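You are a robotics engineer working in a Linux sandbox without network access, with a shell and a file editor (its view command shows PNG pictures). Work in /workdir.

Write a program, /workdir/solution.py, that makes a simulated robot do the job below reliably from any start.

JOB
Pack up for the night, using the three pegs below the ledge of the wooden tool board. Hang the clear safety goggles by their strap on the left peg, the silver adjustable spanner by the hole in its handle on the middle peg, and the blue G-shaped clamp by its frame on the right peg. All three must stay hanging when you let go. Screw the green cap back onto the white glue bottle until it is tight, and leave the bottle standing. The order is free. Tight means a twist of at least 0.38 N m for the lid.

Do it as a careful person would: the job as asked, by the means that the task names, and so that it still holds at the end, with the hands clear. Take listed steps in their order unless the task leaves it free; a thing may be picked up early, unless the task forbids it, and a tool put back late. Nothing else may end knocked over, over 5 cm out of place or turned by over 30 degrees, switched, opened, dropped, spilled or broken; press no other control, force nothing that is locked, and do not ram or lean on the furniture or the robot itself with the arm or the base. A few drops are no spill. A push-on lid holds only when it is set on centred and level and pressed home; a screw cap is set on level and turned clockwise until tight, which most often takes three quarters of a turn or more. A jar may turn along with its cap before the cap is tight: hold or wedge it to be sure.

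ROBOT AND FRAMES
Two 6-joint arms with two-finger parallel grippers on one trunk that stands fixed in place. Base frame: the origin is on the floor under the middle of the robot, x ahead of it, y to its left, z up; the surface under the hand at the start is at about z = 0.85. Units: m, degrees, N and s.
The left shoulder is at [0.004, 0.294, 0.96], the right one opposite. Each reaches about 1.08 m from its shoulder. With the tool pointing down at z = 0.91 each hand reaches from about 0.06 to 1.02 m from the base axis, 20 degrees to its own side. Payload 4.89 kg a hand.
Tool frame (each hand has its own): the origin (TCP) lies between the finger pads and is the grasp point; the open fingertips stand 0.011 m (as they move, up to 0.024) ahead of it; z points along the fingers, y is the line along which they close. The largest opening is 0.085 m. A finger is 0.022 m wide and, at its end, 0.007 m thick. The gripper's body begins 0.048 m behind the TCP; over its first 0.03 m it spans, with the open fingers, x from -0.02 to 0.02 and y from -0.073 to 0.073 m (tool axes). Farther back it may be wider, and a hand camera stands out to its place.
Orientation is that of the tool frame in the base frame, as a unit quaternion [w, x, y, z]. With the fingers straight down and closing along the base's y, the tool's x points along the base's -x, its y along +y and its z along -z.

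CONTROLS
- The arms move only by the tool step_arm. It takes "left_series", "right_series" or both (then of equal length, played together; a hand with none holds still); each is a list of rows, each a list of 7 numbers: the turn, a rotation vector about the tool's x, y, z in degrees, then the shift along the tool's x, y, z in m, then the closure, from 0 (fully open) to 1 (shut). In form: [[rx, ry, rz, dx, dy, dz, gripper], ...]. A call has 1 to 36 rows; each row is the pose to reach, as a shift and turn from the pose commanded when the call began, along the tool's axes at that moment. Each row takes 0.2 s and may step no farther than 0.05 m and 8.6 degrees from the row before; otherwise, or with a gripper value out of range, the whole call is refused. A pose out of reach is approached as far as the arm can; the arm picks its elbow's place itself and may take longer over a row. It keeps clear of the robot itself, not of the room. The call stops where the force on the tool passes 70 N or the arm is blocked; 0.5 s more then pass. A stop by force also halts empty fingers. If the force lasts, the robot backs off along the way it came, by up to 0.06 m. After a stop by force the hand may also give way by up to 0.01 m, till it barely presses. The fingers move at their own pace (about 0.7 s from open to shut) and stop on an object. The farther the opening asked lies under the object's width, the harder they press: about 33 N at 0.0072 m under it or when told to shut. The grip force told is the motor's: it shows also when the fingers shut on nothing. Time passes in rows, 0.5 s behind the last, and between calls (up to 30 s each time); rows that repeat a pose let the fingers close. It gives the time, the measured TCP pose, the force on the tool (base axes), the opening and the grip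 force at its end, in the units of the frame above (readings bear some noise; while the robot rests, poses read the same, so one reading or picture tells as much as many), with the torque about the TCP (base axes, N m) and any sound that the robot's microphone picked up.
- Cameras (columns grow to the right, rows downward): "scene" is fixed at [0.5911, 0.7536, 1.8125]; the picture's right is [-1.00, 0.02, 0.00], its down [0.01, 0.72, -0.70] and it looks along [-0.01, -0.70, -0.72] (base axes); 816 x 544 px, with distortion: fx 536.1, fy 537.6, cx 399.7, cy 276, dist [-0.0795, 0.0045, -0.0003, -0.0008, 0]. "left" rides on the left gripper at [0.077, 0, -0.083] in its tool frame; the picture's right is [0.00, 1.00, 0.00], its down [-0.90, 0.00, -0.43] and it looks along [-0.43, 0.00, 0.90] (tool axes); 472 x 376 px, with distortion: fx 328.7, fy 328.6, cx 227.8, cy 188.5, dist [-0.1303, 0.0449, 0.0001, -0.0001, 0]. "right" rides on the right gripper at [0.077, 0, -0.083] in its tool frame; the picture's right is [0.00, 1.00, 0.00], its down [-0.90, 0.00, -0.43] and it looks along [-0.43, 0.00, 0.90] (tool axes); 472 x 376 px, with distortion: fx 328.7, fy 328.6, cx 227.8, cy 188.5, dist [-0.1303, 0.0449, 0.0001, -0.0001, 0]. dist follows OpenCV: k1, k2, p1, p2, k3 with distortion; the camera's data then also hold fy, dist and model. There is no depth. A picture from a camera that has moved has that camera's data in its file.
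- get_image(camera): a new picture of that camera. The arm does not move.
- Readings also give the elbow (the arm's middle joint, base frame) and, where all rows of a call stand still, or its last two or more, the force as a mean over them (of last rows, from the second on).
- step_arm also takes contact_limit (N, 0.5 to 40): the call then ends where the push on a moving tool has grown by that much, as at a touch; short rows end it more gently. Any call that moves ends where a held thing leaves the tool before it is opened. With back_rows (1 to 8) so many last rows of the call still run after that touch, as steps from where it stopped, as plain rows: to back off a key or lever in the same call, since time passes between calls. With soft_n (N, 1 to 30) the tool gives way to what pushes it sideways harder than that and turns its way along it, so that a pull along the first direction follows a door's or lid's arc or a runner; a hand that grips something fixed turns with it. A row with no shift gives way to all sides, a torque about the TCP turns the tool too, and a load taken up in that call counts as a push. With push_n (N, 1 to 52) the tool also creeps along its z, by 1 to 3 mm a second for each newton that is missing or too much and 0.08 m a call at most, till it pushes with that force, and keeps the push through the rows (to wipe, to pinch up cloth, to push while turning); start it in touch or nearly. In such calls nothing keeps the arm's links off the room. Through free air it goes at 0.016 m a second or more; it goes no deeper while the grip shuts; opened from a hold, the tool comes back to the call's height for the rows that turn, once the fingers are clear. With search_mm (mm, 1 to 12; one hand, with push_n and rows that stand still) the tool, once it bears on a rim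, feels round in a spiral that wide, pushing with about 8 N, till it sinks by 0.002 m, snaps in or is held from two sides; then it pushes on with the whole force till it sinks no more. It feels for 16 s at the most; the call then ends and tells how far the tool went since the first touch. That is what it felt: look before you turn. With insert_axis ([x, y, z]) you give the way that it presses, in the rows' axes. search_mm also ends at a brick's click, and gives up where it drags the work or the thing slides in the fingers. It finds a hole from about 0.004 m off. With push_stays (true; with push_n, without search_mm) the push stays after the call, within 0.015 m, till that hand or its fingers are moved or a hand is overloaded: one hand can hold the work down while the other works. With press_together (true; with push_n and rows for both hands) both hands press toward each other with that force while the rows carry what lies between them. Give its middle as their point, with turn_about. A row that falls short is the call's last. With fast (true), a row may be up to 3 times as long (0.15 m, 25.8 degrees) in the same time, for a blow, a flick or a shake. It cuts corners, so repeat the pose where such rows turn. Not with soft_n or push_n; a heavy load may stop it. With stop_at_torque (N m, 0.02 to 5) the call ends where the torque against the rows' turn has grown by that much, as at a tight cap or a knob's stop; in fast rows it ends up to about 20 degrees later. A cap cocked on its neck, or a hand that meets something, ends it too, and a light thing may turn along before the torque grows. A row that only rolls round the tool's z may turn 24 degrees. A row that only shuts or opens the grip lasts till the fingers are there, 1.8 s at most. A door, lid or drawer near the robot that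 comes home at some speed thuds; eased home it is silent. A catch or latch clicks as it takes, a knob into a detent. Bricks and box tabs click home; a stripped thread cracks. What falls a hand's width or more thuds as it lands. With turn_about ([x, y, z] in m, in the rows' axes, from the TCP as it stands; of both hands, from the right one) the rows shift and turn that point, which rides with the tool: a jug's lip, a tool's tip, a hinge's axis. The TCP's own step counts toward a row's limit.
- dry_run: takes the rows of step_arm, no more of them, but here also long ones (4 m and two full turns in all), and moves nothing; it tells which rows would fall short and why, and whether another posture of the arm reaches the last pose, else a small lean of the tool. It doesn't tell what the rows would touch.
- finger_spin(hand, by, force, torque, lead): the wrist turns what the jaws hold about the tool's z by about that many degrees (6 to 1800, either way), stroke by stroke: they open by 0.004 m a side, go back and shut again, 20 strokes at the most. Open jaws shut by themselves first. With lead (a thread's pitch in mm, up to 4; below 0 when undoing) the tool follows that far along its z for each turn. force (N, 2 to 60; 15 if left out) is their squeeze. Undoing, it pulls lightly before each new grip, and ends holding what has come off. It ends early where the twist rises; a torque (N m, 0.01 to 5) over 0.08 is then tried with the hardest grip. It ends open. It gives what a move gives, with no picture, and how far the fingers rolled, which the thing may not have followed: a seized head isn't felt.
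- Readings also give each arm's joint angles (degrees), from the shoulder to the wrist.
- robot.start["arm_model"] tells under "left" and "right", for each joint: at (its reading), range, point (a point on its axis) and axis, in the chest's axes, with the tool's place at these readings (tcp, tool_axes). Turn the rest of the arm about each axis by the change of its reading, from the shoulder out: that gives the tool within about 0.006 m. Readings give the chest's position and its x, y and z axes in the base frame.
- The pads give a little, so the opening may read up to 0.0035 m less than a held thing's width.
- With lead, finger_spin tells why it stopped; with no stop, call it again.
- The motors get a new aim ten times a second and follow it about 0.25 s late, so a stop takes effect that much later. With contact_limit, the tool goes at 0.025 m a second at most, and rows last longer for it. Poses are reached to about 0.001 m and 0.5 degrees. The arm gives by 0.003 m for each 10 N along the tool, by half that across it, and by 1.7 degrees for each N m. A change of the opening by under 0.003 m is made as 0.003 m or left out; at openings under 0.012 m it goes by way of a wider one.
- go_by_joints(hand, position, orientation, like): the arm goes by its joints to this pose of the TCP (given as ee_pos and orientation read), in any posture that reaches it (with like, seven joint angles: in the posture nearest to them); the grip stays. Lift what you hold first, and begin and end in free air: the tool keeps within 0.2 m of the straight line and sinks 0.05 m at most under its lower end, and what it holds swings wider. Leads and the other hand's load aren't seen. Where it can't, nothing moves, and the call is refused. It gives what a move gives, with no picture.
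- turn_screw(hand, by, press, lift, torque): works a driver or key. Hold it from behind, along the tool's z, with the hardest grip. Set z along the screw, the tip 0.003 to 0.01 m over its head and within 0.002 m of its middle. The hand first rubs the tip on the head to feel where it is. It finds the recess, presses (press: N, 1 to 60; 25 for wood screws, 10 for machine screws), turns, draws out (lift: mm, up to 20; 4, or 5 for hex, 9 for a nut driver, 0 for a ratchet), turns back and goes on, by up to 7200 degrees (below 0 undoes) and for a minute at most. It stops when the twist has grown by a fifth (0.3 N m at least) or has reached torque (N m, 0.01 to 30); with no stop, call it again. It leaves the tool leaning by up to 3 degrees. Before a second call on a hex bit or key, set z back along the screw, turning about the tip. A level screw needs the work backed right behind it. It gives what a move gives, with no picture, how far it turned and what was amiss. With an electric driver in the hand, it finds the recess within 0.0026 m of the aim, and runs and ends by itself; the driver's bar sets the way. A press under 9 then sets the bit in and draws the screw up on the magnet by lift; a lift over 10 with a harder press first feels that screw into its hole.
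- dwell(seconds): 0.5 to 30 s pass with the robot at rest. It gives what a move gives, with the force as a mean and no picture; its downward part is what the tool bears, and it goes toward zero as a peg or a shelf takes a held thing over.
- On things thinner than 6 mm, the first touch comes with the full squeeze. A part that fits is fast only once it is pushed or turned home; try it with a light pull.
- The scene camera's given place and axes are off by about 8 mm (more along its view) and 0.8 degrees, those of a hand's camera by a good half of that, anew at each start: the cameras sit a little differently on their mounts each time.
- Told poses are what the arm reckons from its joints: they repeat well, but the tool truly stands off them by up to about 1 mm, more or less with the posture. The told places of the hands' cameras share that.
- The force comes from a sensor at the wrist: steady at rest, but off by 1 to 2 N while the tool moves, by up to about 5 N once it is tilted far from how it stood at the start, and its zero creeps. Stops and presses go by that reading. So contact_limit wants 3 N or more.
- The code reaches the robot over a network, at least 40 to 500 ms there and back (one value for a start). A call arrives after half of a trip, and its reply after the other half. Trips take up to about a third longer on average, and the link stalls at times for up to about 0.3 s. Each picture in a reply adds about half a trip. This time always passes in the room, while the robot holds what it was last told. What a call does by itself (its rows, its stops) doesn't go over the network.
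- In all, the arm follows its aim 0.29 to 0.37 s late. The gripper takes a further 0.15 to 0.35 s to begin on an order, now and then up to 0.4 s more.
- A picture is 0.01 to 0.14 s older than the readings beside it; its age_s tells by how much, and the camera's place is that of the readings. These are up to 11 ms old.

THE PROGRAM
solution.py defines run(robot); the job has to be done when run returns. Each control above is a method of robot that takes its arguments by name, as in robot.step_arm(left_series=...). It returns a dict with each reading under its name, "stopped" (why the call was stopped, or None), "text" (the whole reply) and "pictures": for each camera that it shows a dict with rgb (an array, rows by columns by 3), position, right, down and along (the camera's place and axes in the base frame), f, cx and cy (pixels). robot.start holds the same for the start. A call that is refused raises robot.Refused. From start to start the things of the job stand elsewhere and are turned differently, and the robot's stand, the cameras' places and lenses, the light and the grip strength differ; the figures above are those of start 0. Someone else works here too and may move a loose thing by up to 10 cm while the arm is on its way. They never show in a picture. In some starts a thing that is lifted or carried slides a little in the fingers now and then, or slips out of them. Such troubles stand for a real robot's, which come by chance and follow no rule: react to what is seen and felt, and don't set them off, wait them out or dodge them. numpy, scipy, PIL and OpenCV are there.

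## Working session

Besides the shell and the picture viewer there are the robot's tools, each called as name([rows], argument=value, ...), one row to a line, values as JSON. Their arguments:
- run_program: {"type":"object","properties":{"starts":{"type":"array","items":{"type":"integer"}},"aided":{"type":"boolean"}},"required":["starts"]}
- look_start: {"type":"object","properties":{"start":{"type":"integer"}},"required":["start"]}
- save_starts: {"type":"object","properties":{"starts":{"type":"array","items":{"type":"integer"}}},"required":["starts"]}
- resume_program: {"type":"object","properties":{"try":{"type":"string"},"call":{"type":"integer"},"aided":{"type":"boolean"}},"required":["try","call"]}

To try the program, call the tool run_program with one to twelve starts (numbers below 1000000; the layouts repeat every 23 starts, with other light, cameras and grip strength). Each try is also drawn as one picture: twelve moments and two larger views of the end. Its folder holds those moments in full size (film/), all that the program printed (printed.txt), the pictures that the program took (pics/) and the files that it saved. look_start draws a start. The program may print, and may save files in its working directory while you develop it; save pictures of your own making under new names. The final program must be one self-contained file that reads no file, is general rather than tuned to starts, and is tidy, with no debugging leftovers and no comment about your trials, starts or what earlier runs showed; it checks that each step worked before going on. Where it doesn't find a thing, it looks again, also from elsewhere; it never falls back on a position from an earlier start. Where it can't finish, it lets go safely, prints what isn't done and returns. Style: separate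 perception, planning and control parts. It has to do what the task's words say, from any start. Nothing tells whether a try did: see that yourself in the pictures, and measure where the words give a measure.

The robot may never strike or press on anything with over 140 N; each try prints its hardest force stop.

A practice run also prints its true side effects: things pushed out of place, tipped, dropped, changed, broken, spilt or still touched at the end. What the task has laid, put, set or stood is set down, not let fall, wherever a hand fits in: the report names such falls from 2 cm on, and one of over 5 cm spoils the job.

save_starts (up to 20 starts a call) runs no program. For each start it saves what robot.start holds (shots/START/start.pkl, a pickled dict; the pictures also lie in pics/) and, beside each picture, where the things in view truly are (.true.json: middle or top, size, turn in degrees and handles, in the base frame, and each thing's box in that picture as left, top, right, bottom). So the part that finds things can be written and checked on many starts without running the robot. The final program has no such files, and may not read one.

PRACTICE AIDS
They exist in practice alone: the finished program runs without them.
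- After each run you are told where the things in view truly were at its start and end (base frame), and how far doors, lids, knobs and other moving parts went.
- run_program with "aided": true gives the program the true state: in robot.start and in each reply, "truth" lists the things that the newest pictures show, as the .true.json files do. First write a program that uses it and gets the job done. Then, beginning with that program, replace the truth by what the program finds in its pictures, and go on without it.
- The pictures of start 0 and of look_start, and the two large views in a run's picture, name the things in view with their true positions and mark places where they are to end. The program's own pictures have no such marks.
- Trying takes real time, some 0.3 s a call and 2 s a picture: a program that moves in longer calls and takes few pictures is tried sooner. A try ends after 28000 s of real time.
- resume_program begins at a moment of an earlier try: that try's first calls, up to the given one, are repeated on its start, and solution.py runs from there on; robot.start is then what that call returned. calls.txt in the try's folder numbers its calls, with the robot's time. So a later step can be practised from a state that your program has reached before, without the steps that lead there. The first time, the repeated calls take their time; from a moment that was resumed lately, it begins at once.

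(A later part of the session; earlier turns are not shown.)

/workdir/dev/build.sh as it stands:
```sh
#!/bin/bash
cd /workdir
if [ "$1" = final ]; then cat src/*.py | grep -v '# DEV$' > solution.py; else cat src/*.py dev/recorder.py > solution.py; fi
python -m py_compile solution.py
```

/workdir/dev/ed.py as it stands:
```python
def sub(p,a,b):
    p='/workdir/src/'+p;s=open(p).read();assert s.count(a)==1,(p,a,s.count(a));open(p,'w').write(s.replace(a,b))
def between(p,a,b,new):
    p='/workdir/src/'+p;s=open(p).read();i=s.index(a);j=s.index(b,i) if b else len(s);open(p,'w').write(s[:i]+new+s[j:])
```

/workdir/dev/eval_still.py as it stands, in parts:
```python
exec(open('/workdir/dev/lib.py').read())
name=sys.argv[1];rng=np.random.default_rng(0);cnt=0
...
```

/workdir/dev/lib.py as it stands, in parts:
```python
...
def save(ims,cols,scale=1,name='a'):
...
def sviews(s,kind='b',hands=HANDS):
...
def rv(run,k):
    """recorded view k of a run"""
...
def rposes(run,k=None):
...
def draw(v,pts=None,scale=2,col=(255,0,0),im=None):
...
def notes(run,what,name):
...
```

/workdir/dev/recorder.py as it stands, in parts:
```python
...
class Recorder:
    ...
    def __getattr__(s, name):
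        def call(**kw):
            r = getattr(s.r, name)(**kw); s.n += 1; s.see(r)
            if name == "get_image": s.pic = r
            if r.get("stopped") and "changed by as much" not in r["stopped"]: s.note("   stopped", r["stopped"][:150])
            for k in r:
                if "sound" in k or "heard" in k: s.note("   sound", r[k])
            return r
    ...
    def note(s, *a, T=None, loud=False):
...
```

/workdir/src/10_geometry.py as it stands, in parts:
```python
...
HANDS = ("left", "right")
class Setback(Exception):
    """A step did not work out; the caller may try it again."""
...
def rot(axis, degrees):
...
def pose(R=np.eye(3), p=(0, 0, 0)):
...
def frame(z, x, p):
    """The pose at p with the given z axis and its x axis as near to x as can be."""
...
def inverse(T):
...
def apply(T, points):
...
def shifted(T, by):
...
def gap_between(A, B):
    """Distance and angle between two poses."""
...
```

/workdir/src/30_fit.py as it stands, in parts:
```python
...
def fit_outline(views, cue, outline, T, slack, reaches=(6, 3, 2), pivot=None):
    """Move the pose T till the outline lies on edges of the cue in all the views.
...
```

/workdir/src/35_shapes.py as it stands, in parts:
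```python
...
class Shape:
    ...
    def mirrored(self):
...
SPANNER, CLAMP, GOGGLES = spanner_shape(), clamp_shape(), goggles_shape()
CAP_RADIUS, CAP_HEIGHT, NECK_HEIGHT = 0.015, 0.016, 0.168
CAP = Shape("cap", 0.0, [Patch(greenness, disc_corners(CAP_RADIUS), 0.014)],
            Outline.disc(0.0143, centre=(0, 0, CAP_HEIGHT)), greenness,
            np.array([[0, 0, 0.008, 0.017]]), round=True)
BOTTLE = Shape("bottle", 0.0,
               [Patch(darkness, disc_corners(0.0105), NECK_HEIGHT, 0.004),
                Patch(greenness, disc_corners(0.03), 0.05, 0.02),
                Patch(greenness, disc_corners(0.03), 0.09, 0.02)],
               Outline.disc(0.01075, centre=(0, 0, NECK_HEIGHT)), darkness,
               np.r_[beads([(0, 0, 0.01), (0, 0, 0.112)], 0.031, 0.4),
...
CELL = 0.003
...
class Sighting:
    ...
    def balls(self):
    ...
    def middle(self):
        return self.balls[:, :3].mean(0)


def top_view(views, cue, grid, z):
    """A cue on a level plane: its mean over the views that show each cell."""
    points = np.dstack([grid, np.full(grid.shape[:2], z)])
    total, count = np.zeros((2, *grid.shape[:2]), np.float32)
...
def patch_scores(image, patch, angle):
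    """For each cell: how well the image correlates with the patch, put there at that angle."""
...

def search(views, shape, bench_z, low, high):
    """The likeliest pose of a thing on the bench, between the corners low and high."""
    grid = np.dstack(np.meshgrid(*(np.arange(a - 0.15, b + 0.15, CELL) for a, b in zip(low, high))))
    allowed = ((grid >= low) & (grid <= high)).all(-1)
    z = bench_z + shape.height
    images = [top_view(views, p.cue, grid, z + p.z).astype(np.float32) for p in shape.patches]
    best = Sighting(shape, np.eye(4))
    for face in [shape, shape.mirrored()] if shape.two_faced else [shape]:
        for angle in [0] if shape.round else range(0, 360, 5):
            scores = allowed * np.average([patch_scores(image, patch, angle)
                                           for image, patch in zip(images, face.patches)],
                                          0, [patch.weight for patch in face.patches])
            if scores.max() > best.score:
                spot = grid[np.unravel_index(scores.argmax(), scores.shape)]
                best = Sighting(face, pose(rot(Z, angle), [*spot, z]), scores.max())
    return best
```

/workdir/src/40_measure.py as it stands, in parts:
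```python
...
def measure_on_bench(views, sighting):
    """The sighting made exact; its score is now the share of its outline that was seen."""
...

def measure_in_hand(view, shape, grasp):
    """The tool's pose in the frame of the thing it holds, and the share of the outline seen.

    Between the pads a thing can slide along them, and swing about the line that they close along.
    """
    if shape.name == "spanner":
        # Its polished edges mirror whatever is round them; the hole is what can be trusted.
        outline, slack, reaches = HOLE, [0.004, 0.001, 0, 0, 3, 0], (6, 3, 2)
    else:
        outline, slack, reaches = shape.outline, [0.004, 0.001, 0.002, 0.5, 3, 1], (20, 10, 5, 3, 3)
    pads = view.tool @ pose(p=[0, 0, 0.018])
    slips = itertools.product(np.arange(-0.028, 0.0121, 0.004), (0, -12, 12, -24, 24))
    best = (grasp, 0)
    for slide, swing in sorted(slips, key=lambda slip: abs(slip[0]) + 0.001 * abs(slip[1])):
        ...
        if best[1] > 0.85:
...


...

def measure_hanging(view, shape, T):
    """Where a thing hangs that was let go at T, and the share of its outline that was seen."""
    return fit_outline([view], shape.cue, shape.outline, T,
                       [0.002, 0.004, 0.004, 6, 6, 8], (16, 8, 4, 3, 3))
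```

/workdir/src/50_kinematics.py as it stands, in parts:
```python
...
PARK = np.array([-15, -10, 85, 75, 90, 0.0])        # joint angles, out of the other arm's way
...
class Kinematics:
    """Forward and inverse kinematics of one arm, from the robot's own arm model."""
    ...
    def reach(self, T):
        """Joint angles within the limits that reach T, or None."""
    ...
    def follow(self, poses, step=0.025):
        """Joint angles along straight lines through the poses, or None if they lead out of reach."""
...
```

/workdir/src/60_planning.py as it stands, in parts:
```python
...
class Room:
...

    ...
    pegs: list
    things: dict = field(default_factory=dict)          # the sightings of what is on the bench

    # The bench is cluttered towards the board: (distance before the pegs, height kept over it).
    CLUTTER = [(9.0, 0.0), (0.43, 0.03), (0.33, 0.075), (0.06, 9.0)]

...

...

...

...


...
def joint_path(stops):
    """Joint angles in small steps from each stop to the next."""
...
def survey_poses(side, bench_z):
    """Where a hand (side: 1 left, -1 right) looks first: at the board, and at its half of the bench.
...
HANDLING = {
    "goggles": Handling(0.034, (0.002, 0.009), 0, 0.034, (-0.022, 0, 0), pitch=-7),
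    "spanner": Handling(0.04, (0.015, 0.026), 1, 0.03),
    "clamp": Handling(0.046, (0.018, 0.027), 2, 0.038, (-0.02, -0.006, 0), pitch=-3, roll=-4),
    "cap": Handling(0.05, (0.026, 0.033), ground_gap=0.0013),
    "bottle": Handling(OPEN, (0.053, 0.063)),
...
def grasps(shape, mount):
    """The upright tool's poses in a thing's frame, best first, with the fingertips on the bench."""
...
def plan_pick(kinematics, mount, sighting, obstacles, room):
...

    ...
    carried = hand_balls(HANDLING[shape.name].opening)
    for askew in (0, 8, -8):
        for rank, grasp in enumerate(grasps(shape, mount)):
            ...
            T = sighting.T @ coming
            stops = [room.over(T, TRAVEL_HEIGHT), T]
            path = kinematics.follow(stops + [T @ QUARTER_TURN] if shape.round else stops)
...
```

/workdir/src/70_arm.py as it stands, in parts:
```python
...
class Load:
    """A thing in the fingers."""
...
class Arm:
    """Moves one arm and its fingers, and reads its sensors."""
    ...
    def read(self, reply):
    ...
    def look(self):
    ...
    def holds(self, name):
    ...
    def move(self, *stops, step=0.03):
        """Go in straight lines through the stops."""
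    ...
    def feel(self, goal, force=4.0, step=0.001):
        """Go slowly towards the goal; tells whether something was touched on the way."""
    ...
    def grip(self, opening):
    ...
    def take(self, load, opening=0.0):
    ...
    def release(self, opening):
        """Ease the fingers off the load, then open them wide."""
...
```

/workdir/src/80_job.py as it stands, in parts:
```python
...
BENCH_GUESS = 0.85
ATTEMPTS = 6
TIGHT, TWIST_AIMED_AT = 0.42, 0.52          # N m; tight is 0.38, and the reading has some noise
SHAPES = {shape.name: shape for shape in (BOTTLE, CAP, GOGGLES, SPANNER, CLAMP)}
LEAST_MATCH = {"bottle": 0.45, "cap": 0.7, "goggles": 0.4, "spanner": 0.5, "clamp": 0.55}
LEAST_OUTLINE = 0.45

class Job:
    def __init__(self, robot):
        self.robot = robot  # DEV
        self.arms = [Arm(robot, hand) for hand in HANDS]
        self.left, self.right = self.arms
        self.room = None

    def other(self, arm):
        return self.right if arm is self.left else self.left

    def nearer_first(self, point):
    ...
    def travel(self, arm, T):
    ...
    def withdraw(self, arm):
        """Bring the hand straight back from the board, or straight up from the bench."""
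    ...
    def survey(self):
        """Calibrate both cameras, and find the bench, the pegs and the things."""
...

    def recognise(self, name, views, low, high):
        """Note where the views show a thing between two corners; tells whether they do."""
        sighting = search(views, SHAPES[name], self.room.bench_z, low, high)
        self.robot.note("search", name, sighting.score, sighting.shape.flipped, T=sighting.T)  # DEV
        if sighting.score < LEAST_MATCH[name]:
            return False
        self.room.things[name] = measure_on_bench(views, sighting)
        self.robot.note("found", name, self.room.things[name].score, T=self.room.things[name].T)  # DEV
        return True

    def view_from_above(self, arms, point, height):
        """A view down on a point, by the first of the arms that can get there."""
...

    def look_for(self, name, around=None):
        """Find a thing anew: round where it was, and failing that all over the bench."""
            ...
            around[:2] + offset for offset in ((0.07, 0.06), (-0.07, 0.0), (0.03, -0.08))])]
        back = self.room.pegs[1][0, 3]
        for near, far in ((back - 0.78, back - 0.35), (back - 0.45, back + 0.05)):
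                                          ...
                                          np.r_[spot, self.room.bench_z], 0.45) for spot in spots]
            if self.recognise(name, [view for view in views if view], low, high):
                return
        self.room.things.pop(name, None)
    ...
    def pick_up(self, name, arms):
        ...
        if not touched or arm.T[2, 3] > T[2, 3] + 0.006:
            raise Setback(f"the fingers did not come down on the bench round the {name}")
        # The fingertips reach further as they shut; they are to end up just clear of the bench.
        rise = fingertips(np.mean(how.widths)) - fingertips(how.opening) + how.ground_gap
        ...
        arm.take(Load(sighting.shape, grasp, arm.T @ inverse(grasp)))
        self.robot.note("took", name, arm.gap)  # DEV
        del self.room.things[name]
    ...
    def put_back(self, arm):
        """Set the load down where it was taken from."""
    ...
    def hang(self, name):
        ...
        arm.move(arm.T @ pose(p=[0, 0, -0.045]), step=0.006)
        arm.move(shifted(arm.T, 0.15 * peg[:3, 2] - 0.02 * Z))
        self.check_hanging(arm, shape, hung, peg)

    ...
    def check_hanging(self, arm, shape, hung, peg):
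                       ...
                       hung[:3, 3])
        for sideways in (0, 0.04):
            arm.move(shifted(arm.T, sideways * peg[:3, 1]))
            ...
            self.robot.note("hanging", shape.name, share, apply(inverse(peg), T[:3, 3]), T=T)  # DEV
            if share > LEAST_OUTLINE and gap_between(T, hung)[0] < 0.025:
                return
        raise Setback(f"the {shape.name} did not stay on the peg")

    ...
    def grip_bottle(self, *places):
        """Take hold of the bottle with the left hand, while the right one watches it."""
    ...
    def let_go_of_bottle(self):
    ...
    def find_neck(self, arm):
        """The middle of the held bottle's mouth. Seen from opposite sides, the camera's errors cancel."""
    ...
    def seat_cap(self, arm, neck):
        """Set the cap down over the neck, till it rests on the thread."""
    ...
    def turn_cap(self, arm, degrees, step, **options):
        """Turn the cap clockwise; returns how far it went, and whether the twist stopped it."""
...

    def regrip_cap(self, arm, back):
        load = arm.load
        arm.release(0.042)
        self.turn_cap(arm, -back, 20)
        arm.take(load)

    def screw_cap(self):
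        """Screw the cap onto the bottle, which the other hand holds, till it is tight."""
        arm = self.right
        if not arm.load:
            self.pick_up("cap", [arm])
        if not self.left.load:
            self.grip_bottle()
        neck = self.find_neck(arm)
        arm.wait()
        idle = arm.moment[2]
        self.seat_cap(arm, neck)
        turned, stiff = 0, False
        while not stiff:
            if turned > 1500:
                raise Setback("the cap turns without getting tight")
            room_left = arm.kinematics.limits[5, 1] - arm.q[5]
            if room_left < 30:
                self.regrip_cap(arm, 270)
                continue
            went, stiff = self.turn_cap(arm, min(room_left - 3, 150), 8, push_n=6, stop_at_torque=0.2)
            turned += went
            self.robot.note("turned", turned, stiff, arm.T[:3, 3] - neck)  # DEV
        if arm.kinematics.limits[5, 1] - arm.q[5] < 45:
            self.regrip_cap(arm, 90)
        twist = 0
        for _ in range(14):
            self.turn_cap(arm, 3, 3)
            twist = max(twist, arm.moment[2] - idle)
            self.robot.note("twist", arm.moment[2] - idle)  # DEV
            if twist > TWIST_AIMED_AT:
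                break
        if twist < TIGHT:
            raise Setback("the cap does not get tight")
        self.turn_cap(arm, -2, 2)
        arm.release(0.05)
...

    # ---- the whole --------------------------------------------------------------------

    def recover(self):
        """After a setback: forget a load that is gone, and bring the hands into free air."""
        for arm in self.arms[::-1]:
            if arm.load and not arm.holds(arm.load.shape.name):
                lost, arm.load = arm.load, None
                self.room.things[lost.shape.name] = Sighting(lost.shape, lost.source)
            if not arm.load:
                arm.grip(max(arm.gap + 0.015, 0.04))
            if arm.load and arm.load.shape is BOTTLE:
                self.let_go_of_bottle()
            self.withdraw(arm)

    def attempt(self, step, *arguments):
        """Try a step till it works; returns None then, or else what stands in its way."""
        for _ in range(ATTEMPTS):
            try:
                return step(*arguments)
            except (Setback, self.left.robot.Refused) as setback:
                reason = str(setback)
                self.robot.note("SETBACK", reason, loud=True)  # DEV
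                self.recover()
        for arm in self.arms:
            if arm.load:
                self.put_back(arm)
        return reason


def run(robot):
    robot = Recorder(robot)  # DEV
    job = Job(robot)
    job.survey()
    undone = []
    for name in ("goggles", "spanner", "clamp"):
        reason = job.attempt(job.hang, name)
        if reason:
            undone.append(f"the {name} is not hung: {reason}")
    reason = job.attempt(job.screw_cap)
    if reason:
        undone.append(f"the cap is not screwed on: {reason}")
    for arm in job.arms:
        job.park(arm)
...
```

View /workdir/v/a.png

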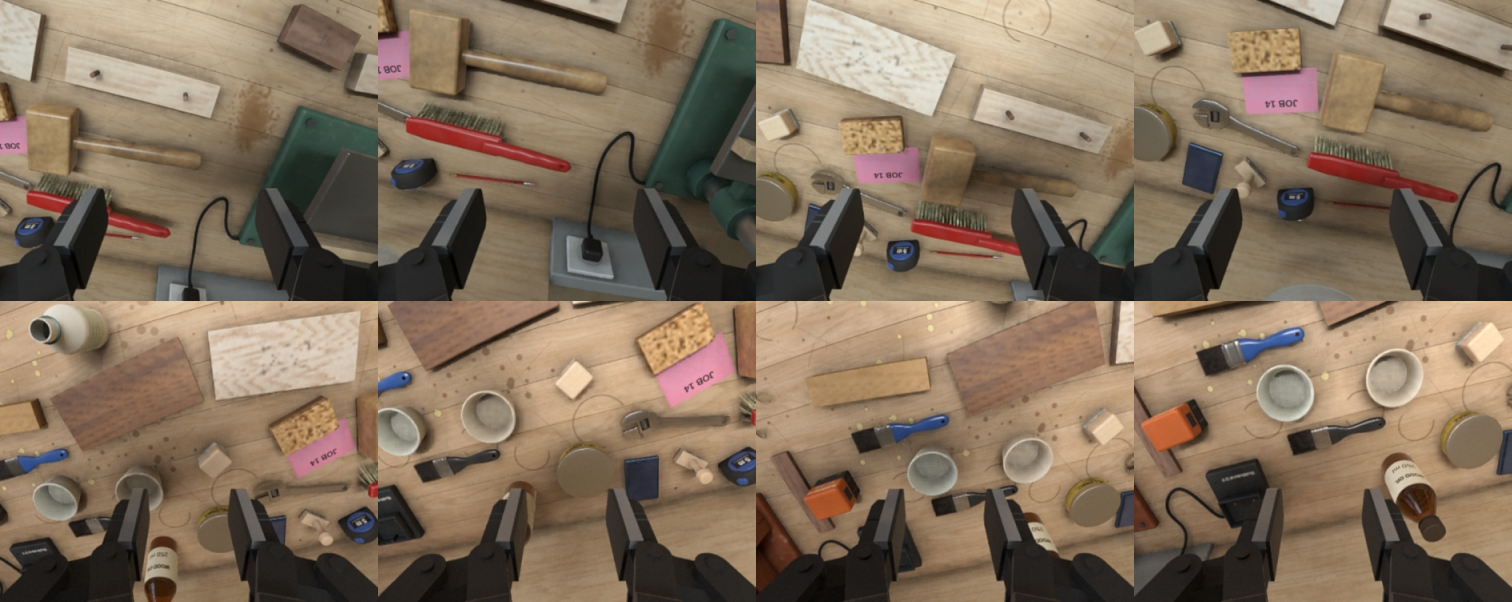

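```bash
cd /workdir; python - <<'EOF'
exec(open('/workdir/dev/ed.py').read())
between('35_shapes.py','def search(',None,'''def search(views, shape, bench_z, low, high, count=5):
    """The likeliest poses of a thing on the bench, between the corners low and high."""
    grid = np.dstack(np.meshgrid(*(np.arange(a - 0.15, b + 0.15, CELL) for a, b in zip(low, high))))
    allowed = ((grid >= low) & (grid <= high)).all(-1)
    z = bench_z + shape.height
    images = [top_view(views, p.cue, grid, z + p.z).astype(np.float32) for p in shape.patches]
    found = []
    for face in [shape, shape.mirrored()] if shape.two_faced else [shape]:
        for angle in [0] if shape.round else range(0, 360, 5):
            scores = allowed * np.average([patch_scores(image, patch, angle)
                                           for image, patch in zip(images, face.patches)],
                                          0, [patch.weight for patch in face.patches])
            for _ in range(2):
                spot = grid[np.unravel_index(scores.argmax(), scores.shape)]
                found.append(Sighting(face, pose(rot(Z, angle), [*spot, z]), scores.max()))
                scores[np.abs(grid - spot).max(-1) < 0.05] = 0
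    distinct = []
    for sighting in sorted(found, key=lambda sighting: -sighting.score):
        if not any(sighting.is_like(other) for other in distinct):
            distinct.append(sighting)
        if len(distinct) == count:
            break
    return distinct
''')
sub('35_shapes.py','''        return self.balls[:, :3].mean(0)
''','''        return self.balls[:, :3].mean(0)

    def is_like(self, other):
        distance, angle = gap_between(self.T, other.T)
        return self.shape.flipped == other.shape.flipped and distance < 0.05 and angle < 40
''')
between('40_measure.py','def measure_hanging',None,'''def measure_hanging(view, shape, T):
    """Where a thing hangs, or swings, that was let go at T; and the share of its outline seen."""
    fits = [fit_outline([view], shape.cue, shape.outline, T @ pose(rot(Z, swing)),
                        [0.002, 0.003, 0.006, 6, 6, 6], (16, 8, 4, 3, 3))
            for swing in (0, 8, -8, 16, -16)]
    return max(fits, key=lambda fit: fit[1])
''')
EOF
python - <<'EOF'
exec(open('/workdir/dev/lib.py').read())
def rep(vs,n,low,high,tag):
    t=time.time();c=search(vs,SHAPES[n],0.85,low,high)
    print(tag,n,' | '.join('%.2f %.2f (%.2f,%.2f)%s'%(s.score,measure_on_bench(vs,s).score,*s.middle[:2],'F'*s.shape.flipped) for s in c),'%.0fs'%(time.time()-t))
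vs=[rv('014_start9',k) for k in range(71,79)]
for n in SHAPES: rep(vs,n,(0.52,-0.7),(1.02,0.65),'far')
vs=[rv('014_start9',k) for k in range(63,71)]
for n in SHAPES: rep(vs,n,(0.19,-0.7),(0.62,0.65),'near')
for s in (2,14):
  for n in SHAPES: rep(sviews(s),n,(0.15,-0.65),(0.7,0.55),s)
for run in sorted(glob.glob('runs/015*')):
  run=os.path.basename(run)+'/../'+os.path.basename(run);out=[]
  H=[(k,n,T) for k,w,n,T in rposes(run) if w=='hanging']
  for k,n,T in H:
    v=rv(run,k);T0=pose(frame(-X,Z,[0,0,0])[:3,:3]@rot(Z,HANDLING[n].roll),T[:3,3])
    a=measure_hanging(v,SHAPES[n],T0)[1];b=measure_hanging(v,SHAPES[n],shifted(T0,0.075*Y))[1]
    out.append('%s %.2f/%.2f'%(n[:2],a,b))
  print(run[-8:],out)
EOF
```

```text
far bottle 0.49 0.36 (0.73,-0.43) | 0.38 0.25 (0.61,0.23) 1s
far cap 0.63 0.77 (1.02,0.27) | 0.58 0.51 (0.66,-0.50) 0s
far goggles 0.33 0.38 (0.73,-0.43) | 0.31 0.02 (0.59,-0.42) | 0.27 0.31 (0.85,0.28) | 0.26 0.43 (0.90,0.19) | 0.26 0.40 (0.88,-0.36) 8s
far spanner 0.53 0.62 (0.85,-0.39)F | 0.53 0.57 (0.85,-0.39) | 0.52 0.59 (0.67,-0.45)F | 0.52 0.57 (0.67,-0.45) | 0.47 0.42 (0.96,0.33) 7s
far clamp 0.38 0.46 (0.62,-0.50)F | 0.37 0.45 (0.71,-0.38)F | 0.37 0.45 (0.71,-0.49) | 0.36 0.45 (0.62,-0.38) | 0.34 0.30 (0.66,0.66)F 13s
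near bottle 0.64 1.00 (0.48,-0.26) | 0.45 0.50 (0.19,0.09) 1s
near cap 0.95 0.98 (0.33,-0.25) | 0.57 0.42 (0.48,-0.26) 1s
near goggles 0.29 0.39 (0.22,-0.45) | 0.28 0.28 (0.30,-0.44) | 0.28 0.14 (0.22,0.25) | 0.27 0.06 (0.45,-0.21) | 0.27 0.38 (0.30,-0.44) 9s
near spanner 0.48 0.42 (0.16,0.15) | 0.45 0.48 (0.24,-0.47) | 0.44 0.44 (0.38,-0.45)F | 0.44 0.41 (0.39,-0.47) | 0.44 0.51 (0.24,-0.47)F 9s
near clamp 0.80 0.99 (0.34,-0.41) | 0.71 0.99 (0.35,-0.51)F | 0.38 0.63 (0.37,-0.44)F | 0.37 0.63 (0.27,-0.44) | 0.37 0.61 (0.38,-0.48) 14s
2 bottle 0.61 0.99 (0.34,-0.09) | 0.39 0.28 (0.45,0.00) 2s
2 cap 0.97 0.98 (0.33,-0.20) | 0.58 0.49 (0.19,0.40) 1s
2 goggles 0.66 1.00 (0.36,0.28) | 0.43 0.99 (0.36,0.30) | 0.41 1.00 (0.36,0.26) | 0.31 0.77 (0.37,0.27) | 0.30 0.82 (0.37,0.26) 8s
2 spanner 0.71 0.80 (0.45,-0.06) | 0.66 0.72 (0.45,-0.05)F | 0.53 0.35 (0.17,-0.46) | 0.52 0.36 (0.17,-0.46)F | 0.50 0.37 (0.18,-0.31) 10s
2 clamp 0.83 0.99 (0.39,-0.42) | 0.67 0.99 (0.37,-0.31)F | 0.38 0.38 (0.62,-0.43)F | 0.37 0.53 (0.46,-0.39) | 0.37 0.53 (0.35,-0.39)F 15s
14 bottle 0.57 1.00 (0.35,-0.03) | 0.41 0.10 (0.41,0.23) 2s
14 cap 0.93 1.00 (0.33,-0.15) | 0.56 0.44 (0.18,0.40) 1s
14 goggles 0.62 1.00 (0.34,0.26) | 0.43 0.98 (0.36,0.26) | 0.35 1.00 (0.33,0.24) | 0.30 0.50 (0.26,0.37) | 0.30 0.73 (0.33,0.23) 7s
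14 spanner 0.76 0.76 (0.43,-0.04) | 0.71 0.68 (0.43,-0.04)F | 0.55 0.36 (0.17,-0.46)F | 0.54 0.34 (0.17,-0.46) | 0.52 0.31 (0.17,-0.31)F 9s
14 clamp 0.79 0.98 (0.37,-0.40) | 0.73 0.98 (0.47,-0.44)F | 0.38 0.55 (0.37,-0.48) | 0.38 0.36 (0.62,-0.39)F | 0.38 0.55 (0.42,-0.38)F 14s
5_start1 ['go 1.00/0.73', 'sp 0.86/0.18', 'cl 0.95/0.02']
_start11 ['go 1.00/0.73', 'sp 0.86/0.18', 'cl 0.95/0.02']
_start14 ['go 1.00/0.78', 'sp 0.76/0.13', 'cl 0.95/0.03']
_start16 ['go 1.00/0.76', 'sp 0.90/0.11', 'cl 0.97/0.02']
_start21 ['go 1.00/0.82', 'sp 0.90/0.17', 'cl 0.96/0.02']
5_start3 ['go 1.00/0.75', 'sp 0.89/0.14', 'cl 0.97/0.01']
5_start4 ['go 1.00/0.80', 'sp 0.58/0.17', 'cl 0.97/0.02']
5_start7 ['go 1.00/0.82', 'sp 0.90/0.17', 'cl 0.99/0.02']
5_start8 ['go 1.00/0.75', 'sp 0.88/0.13', 'cl 0.97/0.03']
5_start9 ['go 1.00/0.73', 'sp 0.81/0.07', 'cl 0.97/0.01']
```

```bash
cd /workdir; python - <<'EOF'
exec(open('/workdir/dev/lib.py').read())
ims=[]
for run in ('015_start4','015_start14','015_start7'):
    k,T=notes(run,'hanging','spanner')[0];v=rv(run,k);ims.append(draw(v,apply(T,SPANNER.outline.points),1))
save(ims,3,1)
EOF
sed -n '/lowered spanner/,/hanging spanner/p' runs/015_start4/log.txt | cut -c1-120
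```

```text
c124 t298 v38 lowered spanner [-0.0021 -0.0005 -0.0301]
c125 t300 v38    truth adjustable spanner [ 995.  -14. 1133. -109.   87.]
c126 t302 v38    truth adjustable spanner [ 995.   -3. 1132. -145.   87.]
c127 t304 v38    truth adjustable spanner [1000.    2. 1132.  114.   90.]
c128 t306 v38    truth adjustable spanner [1001.    3. 1132.   89.   90.]
c129 t308 v38    truth adjustable spanner [ 999.    0. 1132. -162.   89.]
c131 t310 v39 hanging spanner 0.5211 [-0.0007 -0.0051 -0.0329] @[ 1.0059 -0.0063  1.2237] -68.7
```

View /workdir/v/a.png

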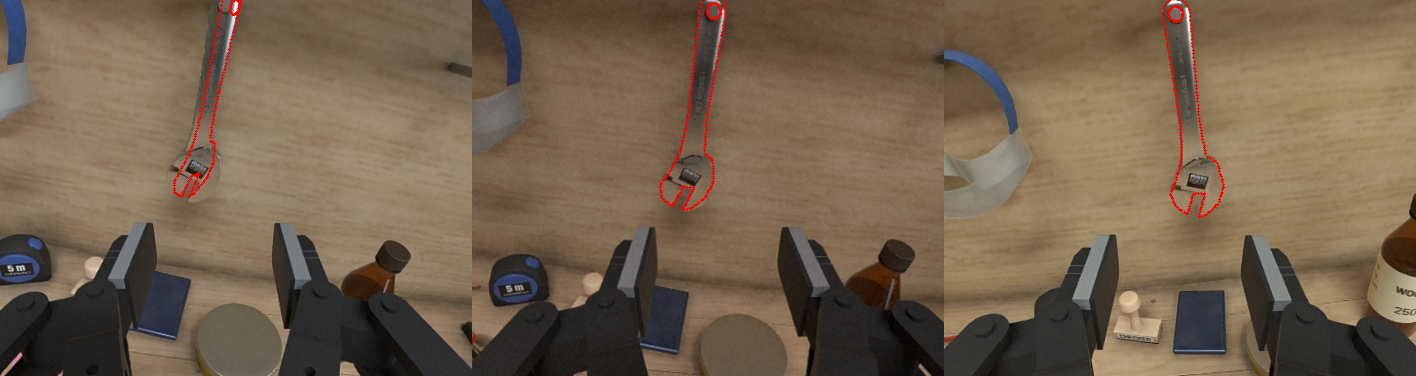

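```bash
cd /workdir; grep -h "found bottle" runs/015*/log.txt | awk '$3=="v18"{printf "%s ",$6}'; python - <<'EOF'
exec(open('/workdir/dev/ed.py').read())
p='80_job.py'
between(p,'LEAST_MATCH =','class Job','''LEAST_MATCH = {"bottle": 0.8, "cap": 1.15, "goggles": 0.75, "spanner": 0.92, "clamp": 0.92}
LEAST_OUTLINE = 0.45        # the share of its outline that shows a thing to be in a place
LEAST_HANGING = 0.35        # likewise before the plain board
LEAST_TURN = 150            # a cap that gets stiff sooner than this sits cocked


''')
sub(p,'''        self.room = None

''','''        self.room = None
        self.lost = {}          # where the things were last known to be that have gone missing
        self.cap_on = None      # the tool's pose on the cap, once that sits on the neck

''')
between(p,'    def recognise(','    def view_from_above','''    def recognise(self, name, views, low, high):
        """Note where the views show a thing between two corners; tells whether they do."""
        sighting = locate(views, SHAPES[name], self.room.bench_z, low, high)
        self.robot.note("found", name, sighting.score, sighting.shape.flipped, T=sighting.T)  # DEV
        if sighting.score > LEAST_MATCH[name]:
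            self.room.things[name] = sighting
        return sighting.score > LEAST_MATCH[name]

''')
between(p,'    def look_for(','        back = self.room','''    def look_for(self, name):
        """Find a thing anew: round where it was, and failing that all over the bench."""
        if name in self.room.things:
            self.lost[name] = self.room.things[name].middle
        around = self.lost.get(name)
        areas = [] if around is None else [(around[:2] - 0.22, around[:2] + 0.22, [
            around[:2] + offset for offset in ((0.07, 0.06), (-0.07, 0.0), (0.03, -0.08))])]
''')
sub(p,'''            if self.recognise(name, [view for view in views if view], low, high):
''','''            if any(views) and self.recognise(name, [view for view in views if view], low, high):
''')
sub('40_measure.py','''def measure_in_hand(''','''def locate(views, shape, bench_z, low, high):
    """The best sighting of a thing between two corners, scored by its look and by its outline."""
    sightings = []
    for rough in search(views, shape, bench_z, low, high):
        exact = measure_on_bench(views, rough)
        sightings.append(replace(exact, score=rough.score + exact.score / 2))
    return max(sightings, key=lambda sighting: sighting.score)


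def measure_in_hand(''')
sub(p,'''            raise Setback(f"the fingers did not come down on the bench round the {name}")
''','''            self.room.barred.append(T)
            raise Setback(f"the fingers did not come down on the bench round the {name}")
''')
sub(p,'''        arm.move(shifted(arm.T, 0.15 * peg[:3, 2] - 0.02 * Z))
''','''        arm.move(shifted(arm.T, 0.15 * peg[:3, 2] - 0.01 * Z))
''')
sub(p,'''            if share > LEAST_OUTLINE and gap_between(T, hung)[0] < 0.025:
                return
''','''            if share > LEAST_HANGING and gap_between(T, hung)[0] < 0.025:
                return
        self.lost[shape.name] = peg[:3, 3] + 0.1 * peg[:3, 2]
''')
sub(p,'for sideways in (0, 0.04):','for sideways in (0, 0.04, -0.08):')
between(p,'    def regrip_cap(','    # ---- the whole','''    def regrip_cap(self, arm, back):
        load = arm.load
        arm.release(0.042)
        self.turn_cap(arm, -back, 20)
        arm.take(load)

    def put_cap_on(self, arm):
        """Set the cap on the held bottle, and run it down the thread till it gets stiff."""
        if not arm.load:
            self.pick_up("cap", [arm])
        if not self.left.load:
            self.grip_bottle()
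        self.seat_cap(arm, self.find_neck(arm))
        self.cap_on = arm.T
        turned, stiff = 0, False
        while not stiff and turned < 1200:
            if arm.kinematics.limits[5, 1] - arm.q[5] < 30:
                self.regrip_cap(arm, 270)
            room_left = arm.kinematics.limits[5, 1] - arm.q[5]
            went, stiff = self.turn_cap(arm, min(room_left - 3, 160), 8, push_n=6, stop_at_torque=0.2)
            turned += went
            self.robot.note("turned", turned, stiff, arm.T[:3, 3] - self.cap_on[:3, 3])  # DEV
        if turned < LEAST_TURN or not stiff:
            self.take_cap_off(arm, turned if stiff else 0)
            raise Setback("the cap does not run down the thread")
        self.cap_on = arm.T

    def take_cap_off(self, arm, turned):
        """Turn the cap back, and set it down on the bench to be gripped level again."""
        self.turn_cap(arm, -turned - 5, 8)
        if arm.feel(shifted(arm.T, 0.025 * Z), force=8.0):
            raise Setback("the cap is stuck on the neck")
        self.cap_on = None
        self.withdraw(arm)
        self.let_go_of_bottle()
        self.put_back(arm)

    def take_cap_again(self, arm):
        """Grip the cap where it sits on the neck."""
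        T, self.cap_on = self.cap_on, None
        T = frame(-Z, -X, T[:3, 3])
        arm.opening = HANDLING["cap"].opening
        self.travel(arm, shifted(T, 0.07 * Z))
        arm.feel(T, step=0.003)
        self.lost["cap"] = T[:3, 3]
        arm.take(Load(CAP, grasps(CAP, arm.mount)[0], T))
        self.cap_on = T

    def tighten_cap(self, arm):
        """Turn the cap on in small steps, till the wrist feels that it is tight."""
        load = arm.load
        arm.release(0.042)
        self.turn_cap(arm, min(arm.kinematics.limits[5, 1] - arm.q[5] - 70, 0) - 1, 20)
        idle = arm.moment[2]
        arm.take(load)
        twist = 0
        for _ in range(20):
            self.turn_cap(arm, 3, 3)
            twist = max(twist, arm.moment[2] - idle)
            self.robot.note("twist", arm.moment[2] - idle)  # DEV
            if twist > TWIST_AIMED_AT:
                break
        self.turn_cap(arm, -1.5, 2)
        self.robot.note("eased", arm.moment[2] - idle)  # DEV
        if twist < TIGHT:
            raise Setback("the cap does not get tight")

    def close_bottle(self):
        """Screw the cap onto the bottle, which the other hand holds, till it is tight."""
        arm = self.right
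        if self.cap_on is None:
            self.put_cap_on(arm)
        else:
            self.take_cap_again(arm)
        self.tighten_cap(arm)
        arm.release(HANDLING["cap"].opening)
        self.withdraw(arm)
        self.let_go_of_bottle()
        self.check_closed(arm)

    def check_closed(self, arm):
        """See that the bottle stands, with the cap on it."""
        bottle = self.room.things["bottle"].T[:3, 3]
        cap = Sighting(CAP, pose(p=bottle + CLOSED_HEIGHT * Z - CAP_HEIGHT * Z))
        view = self.view_from_above([arm], cap.T[:3, 3], 0.21)
        self.robot.note("closed", view and measure_on_bench([view], cap).score)  # DEV
        if view and measure_on_bench([view], cap).score < LEAST_OUTLINE:
            self.cap_on = None
            raise Setback("the bottle does not stand with the cap on")

''')
sub('35_shapes.py','CAP_RADIUS, CAP_HEIGHT, NECK_HEIGHT = 0.015, 0.016, 0.168','CAP_RADIUS, CAP_HEIGHT, NECK_HEIGHT, CLOSED_HEIGHT = 0.015, 0.016, 0.168, 0.172')
between(p,'    def recover(',None,'''    def recover(self):
        """After a setback: forget a load that is gone, and bring the hands into free air."""
        for arm in self.arms[::-1]:
            name = arm.load.shape.name if arm.load else None
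            if name and not arm.holds(name):
                self.lost[name] = (arm.T @ inverse(arm.load.grasp))[:3, 3]
                arm.load = None
            elif name == "bottle":
                if self.cap_on is None:
                    self.let_go_of_bottle()
                continue
            elif name == "cap" and self.cap_on is not None:
                arm.load = None
            if not arm.load:
                arm.grip(max(arm.gap + 0.015, 0.04))
            self.withdraw(arm)

    def empty_hands(self):
        """Set down whatever is still held."""
        if self.left.load and self.left.load.shape is BOTTLE:
            self.let_go_of_bottle()
        for arm in self.arms:
            if arm.load:
                self.put_back(arm)

    def attempt(self, step, *arguments, tidy_up=None):
        """Try a step till it works; returns None then, or else what stands in its way."""
        for count in range(ATTEMPTS):
            try:
                if count and tidy_up:
                    tidy_up()
                return step(*arguments)
            except (Setback, self.refused) as setback:
                reason = str(setback)
                self.robot.note("SETBACK", reason, loud=True)  # DEV
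        return reason

    def carry_out(self):
        """Do the job; returns what is left undone, and why."""
        reason = self.attempt(self.survey)
        if reason:
            return [f"nothing is hung and the bottle is open: {reason}"]
        steps = [(f"hanging the {name}", self.hang, name) for name in ("goggles", "spanner", "clamp")]
        undone = []
        for what, *step in steps + [("closing the bottle", self.close_bottle)]:
            reason = self.attempt(*step, tidy_up=self.recover)
            if reason:
                undone.append(f"{what}: {reason}")
                self.attempt(self.recover)
                self.attempt(self.empty_hands, tidy_up=self.recover)
        for arm in self.arms:
            self.attempt(self.park, arm)
        return undone


def run(robot):
    robot = Recorder(robot)  # DEV
    undone = Job(robot).carry_out()
    print("Not done: " + "; ".join(undone) if undone else "Done.")
''')
sub(p,'''        self.arms = [Arm(robot''','''        self.refused = robot.Refused
        self.arms = [Arm(robot''')
sub('60_planning.py','''# the sightings of what is on the bench
''','''# the sightings of what is on the bench
    barred: list = field(default_factory=list)          # grasps that something was in the way of
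''')
between('60_planning.py','    for askew in (0, 8, -8):','            stops = [room.over','''    spare = (HANDLING[shape.name].opening - HANDLING[shape.name].widths[1]) / 2
    for askew, aside in ((0, 0), (8, 0), (-8, 0), (0, spare), (0, -spare)):
        for rank, grasp in enumerate(grasps(shape, mount)):
            coming = grasp @ pose(rot(Z, askew), aside * Y)
            T = sighting.T @ coming
            if any(np.less(gap_between(T, barred), (0.004, 12)).all() for barred in room.barred):
                continue
''')
EOF
sed -n '/def survey/,/def recognise/p' src/80_job.py; python -c "exec(open('/workdir/dev/lib.py').read())"
```

```text
1.0000 0.9845 0.9697 0.9444 1.0000 0.9931 0.9933 1.0000 1.0000 1.0000     def survey(self):
        """Calibrate both cameras, and find the bench, the pegs and the things."""
        board_views, bench_views, heights = [], [], []
        self.right.follow(joint_path([self.right.q, PARK]))
        for arm, side in zip(self.arms, (1, -1)):
            board, bench = survey_poses(side, BENCH_GUESS)
            views = []
            for T in board + bench:
                arm.follow(joint_path([arm.q, arm.kinematics.reach(T)]))
                views.append(arm.look())
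            arm.follow(joint_path([arm.q, PARK]))
            arm.mount, height = calibrate(views[len(board):], BENCH_GUESS)
            for view in views:
                view.mount = arm.mount
            board_views += views[:len(board)]
            bench_views += views[len(board):]
            heights.append(height)
            self.robot.note("mount", arm.hand, arm.mount[:3, 3], height)  # DEV
        self.room = Room(np.mean(heights), find_pegs(board_views))
        self.robot.note("pegs", [p[:3, 3] for p in self.room.pegs])  # DEV
        for name in SHAPES:
            self.recognise(name, bench_views, (0.15, -0.65), (0.7, 0.55))

    def recognise(self, name, views, low, high):
```

```bash
cd /workdir; python - <<'EOF'
exec(open('/workdir/dev/ed.py').read())
p='80_job.py'
sub(p,'''    def regrip_cap(self, arm, back):
        load = arm.load
        arm.release(0.042)
        self.turn_cap(arm, -back, 20)
        arm.take(load)
''','''    def wrist_room(self, arm):
        return arm.kinematics.limits[5, 1] - arm.q[5]

    def regrip_cap(self, arm, room):
        """Take a new grip that leaves the wrist room to turn; returns the twist read in between."""
        load = arm.load
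        arm.release(0.042)
        self.turn_cap(arm, min(self.wrist_room(arm) - room, 0), 20)
        idle = arm.moment[2]
        arm.take(load)
        return idle
''')
sub(p,'''            if arm.kinematics.limits[5, 1] - arm.q[5] < 30:
                self.regrip_cap(arm, 270)
            room_left = arm.kinematics.limits[5, 1] - arm.q[5]
            went, stiff = self.turn_cap(arm, min(room_left - 3, 160), 8, push_n=6, stop_at_torque=0.2)
''','''            if self.wrist_room(arm) < 30:
                self.regrip_cap(arm, 300)
            went, stiff = self.turn_cap(arm, min(self.wrist_room(arm) - 3, 160), 8,
                                        push_n=6, stop_at_torque=0.2)
''')
sub(p,'''        load = arm.load
        arm.release(0.042)
        self.turn_cap(arm, min(arm.kinematics.limits[5, 1] - arm.q[5] - 70, 0) - 1, 20)
        idle = arm.moment[2]
        arm.take(load)
        twist = 0
''','''        idle, twist = self.regrip_cap(arm, 65), 0
''')
between(p,'    def survey(','            arm.follow(joint_path([arm.q, PARK]))','''    def survey(self):
        """Calibrate both cameras, and find the bench, the pegs and the things."""
        board_views, bench_views, heights = [], [], []
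        offset = next(self.survey_offsets)
        self.right.follow(joint_path([self.right.q, PARK]))
        for arm, side in zip(self.arms, (1, -1)):
            board, bench = survey_poses(side, BENCH_GUESS)
            views = []
            for T in board + bench:
                arm.follow(joint_path([arm.q, arm.kinematics.reach(shifted(T, offset))]))
                views.append(arm.look())
''')
sub(p,'''        self.room = None
''','''        self.survey_offsets = itertools.cycle(0.025 * np.array([0 * X, Y, Z - Y, X, Z - X]))
        self.room = None
''')
sub(p,'self.robot.note("took", name, arm.gap)','self.robot.note("took", name, arm.gap, self.robot.last[arm.hand + "_grip_force"])')
EOF
sed -i 's/s.n += 1; s.see(r)/s.n += 1; s.see(r); s.last = r/' dev/recorder.py
python - <<'EOF'
exec(open('/workdir/dev/lib.py').read())
for s in (0,5,13):
  st=pickle.load(open(f'shots/{s}/start.pkl','rb'));K={h:Kinematics(st,h) for h in HANDS}
  for off in 0.025 * np.array([0 * X, Y, Z - Y, X, Z - X]):
    print([all(K[h].reach(shifted(T,off)) is not None for T in sum(survey_poses(sg,0.85),[])) for h,sg in zip(HANDS,(1,-1))],end='')
EOF
dev/build.sh
```

```text
[True, True][True, True][True, True][True, True][True, True][True, True][True, True][True, True][True, True][True, True][True, True][True, True][True, True][True, True][True, True]
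```

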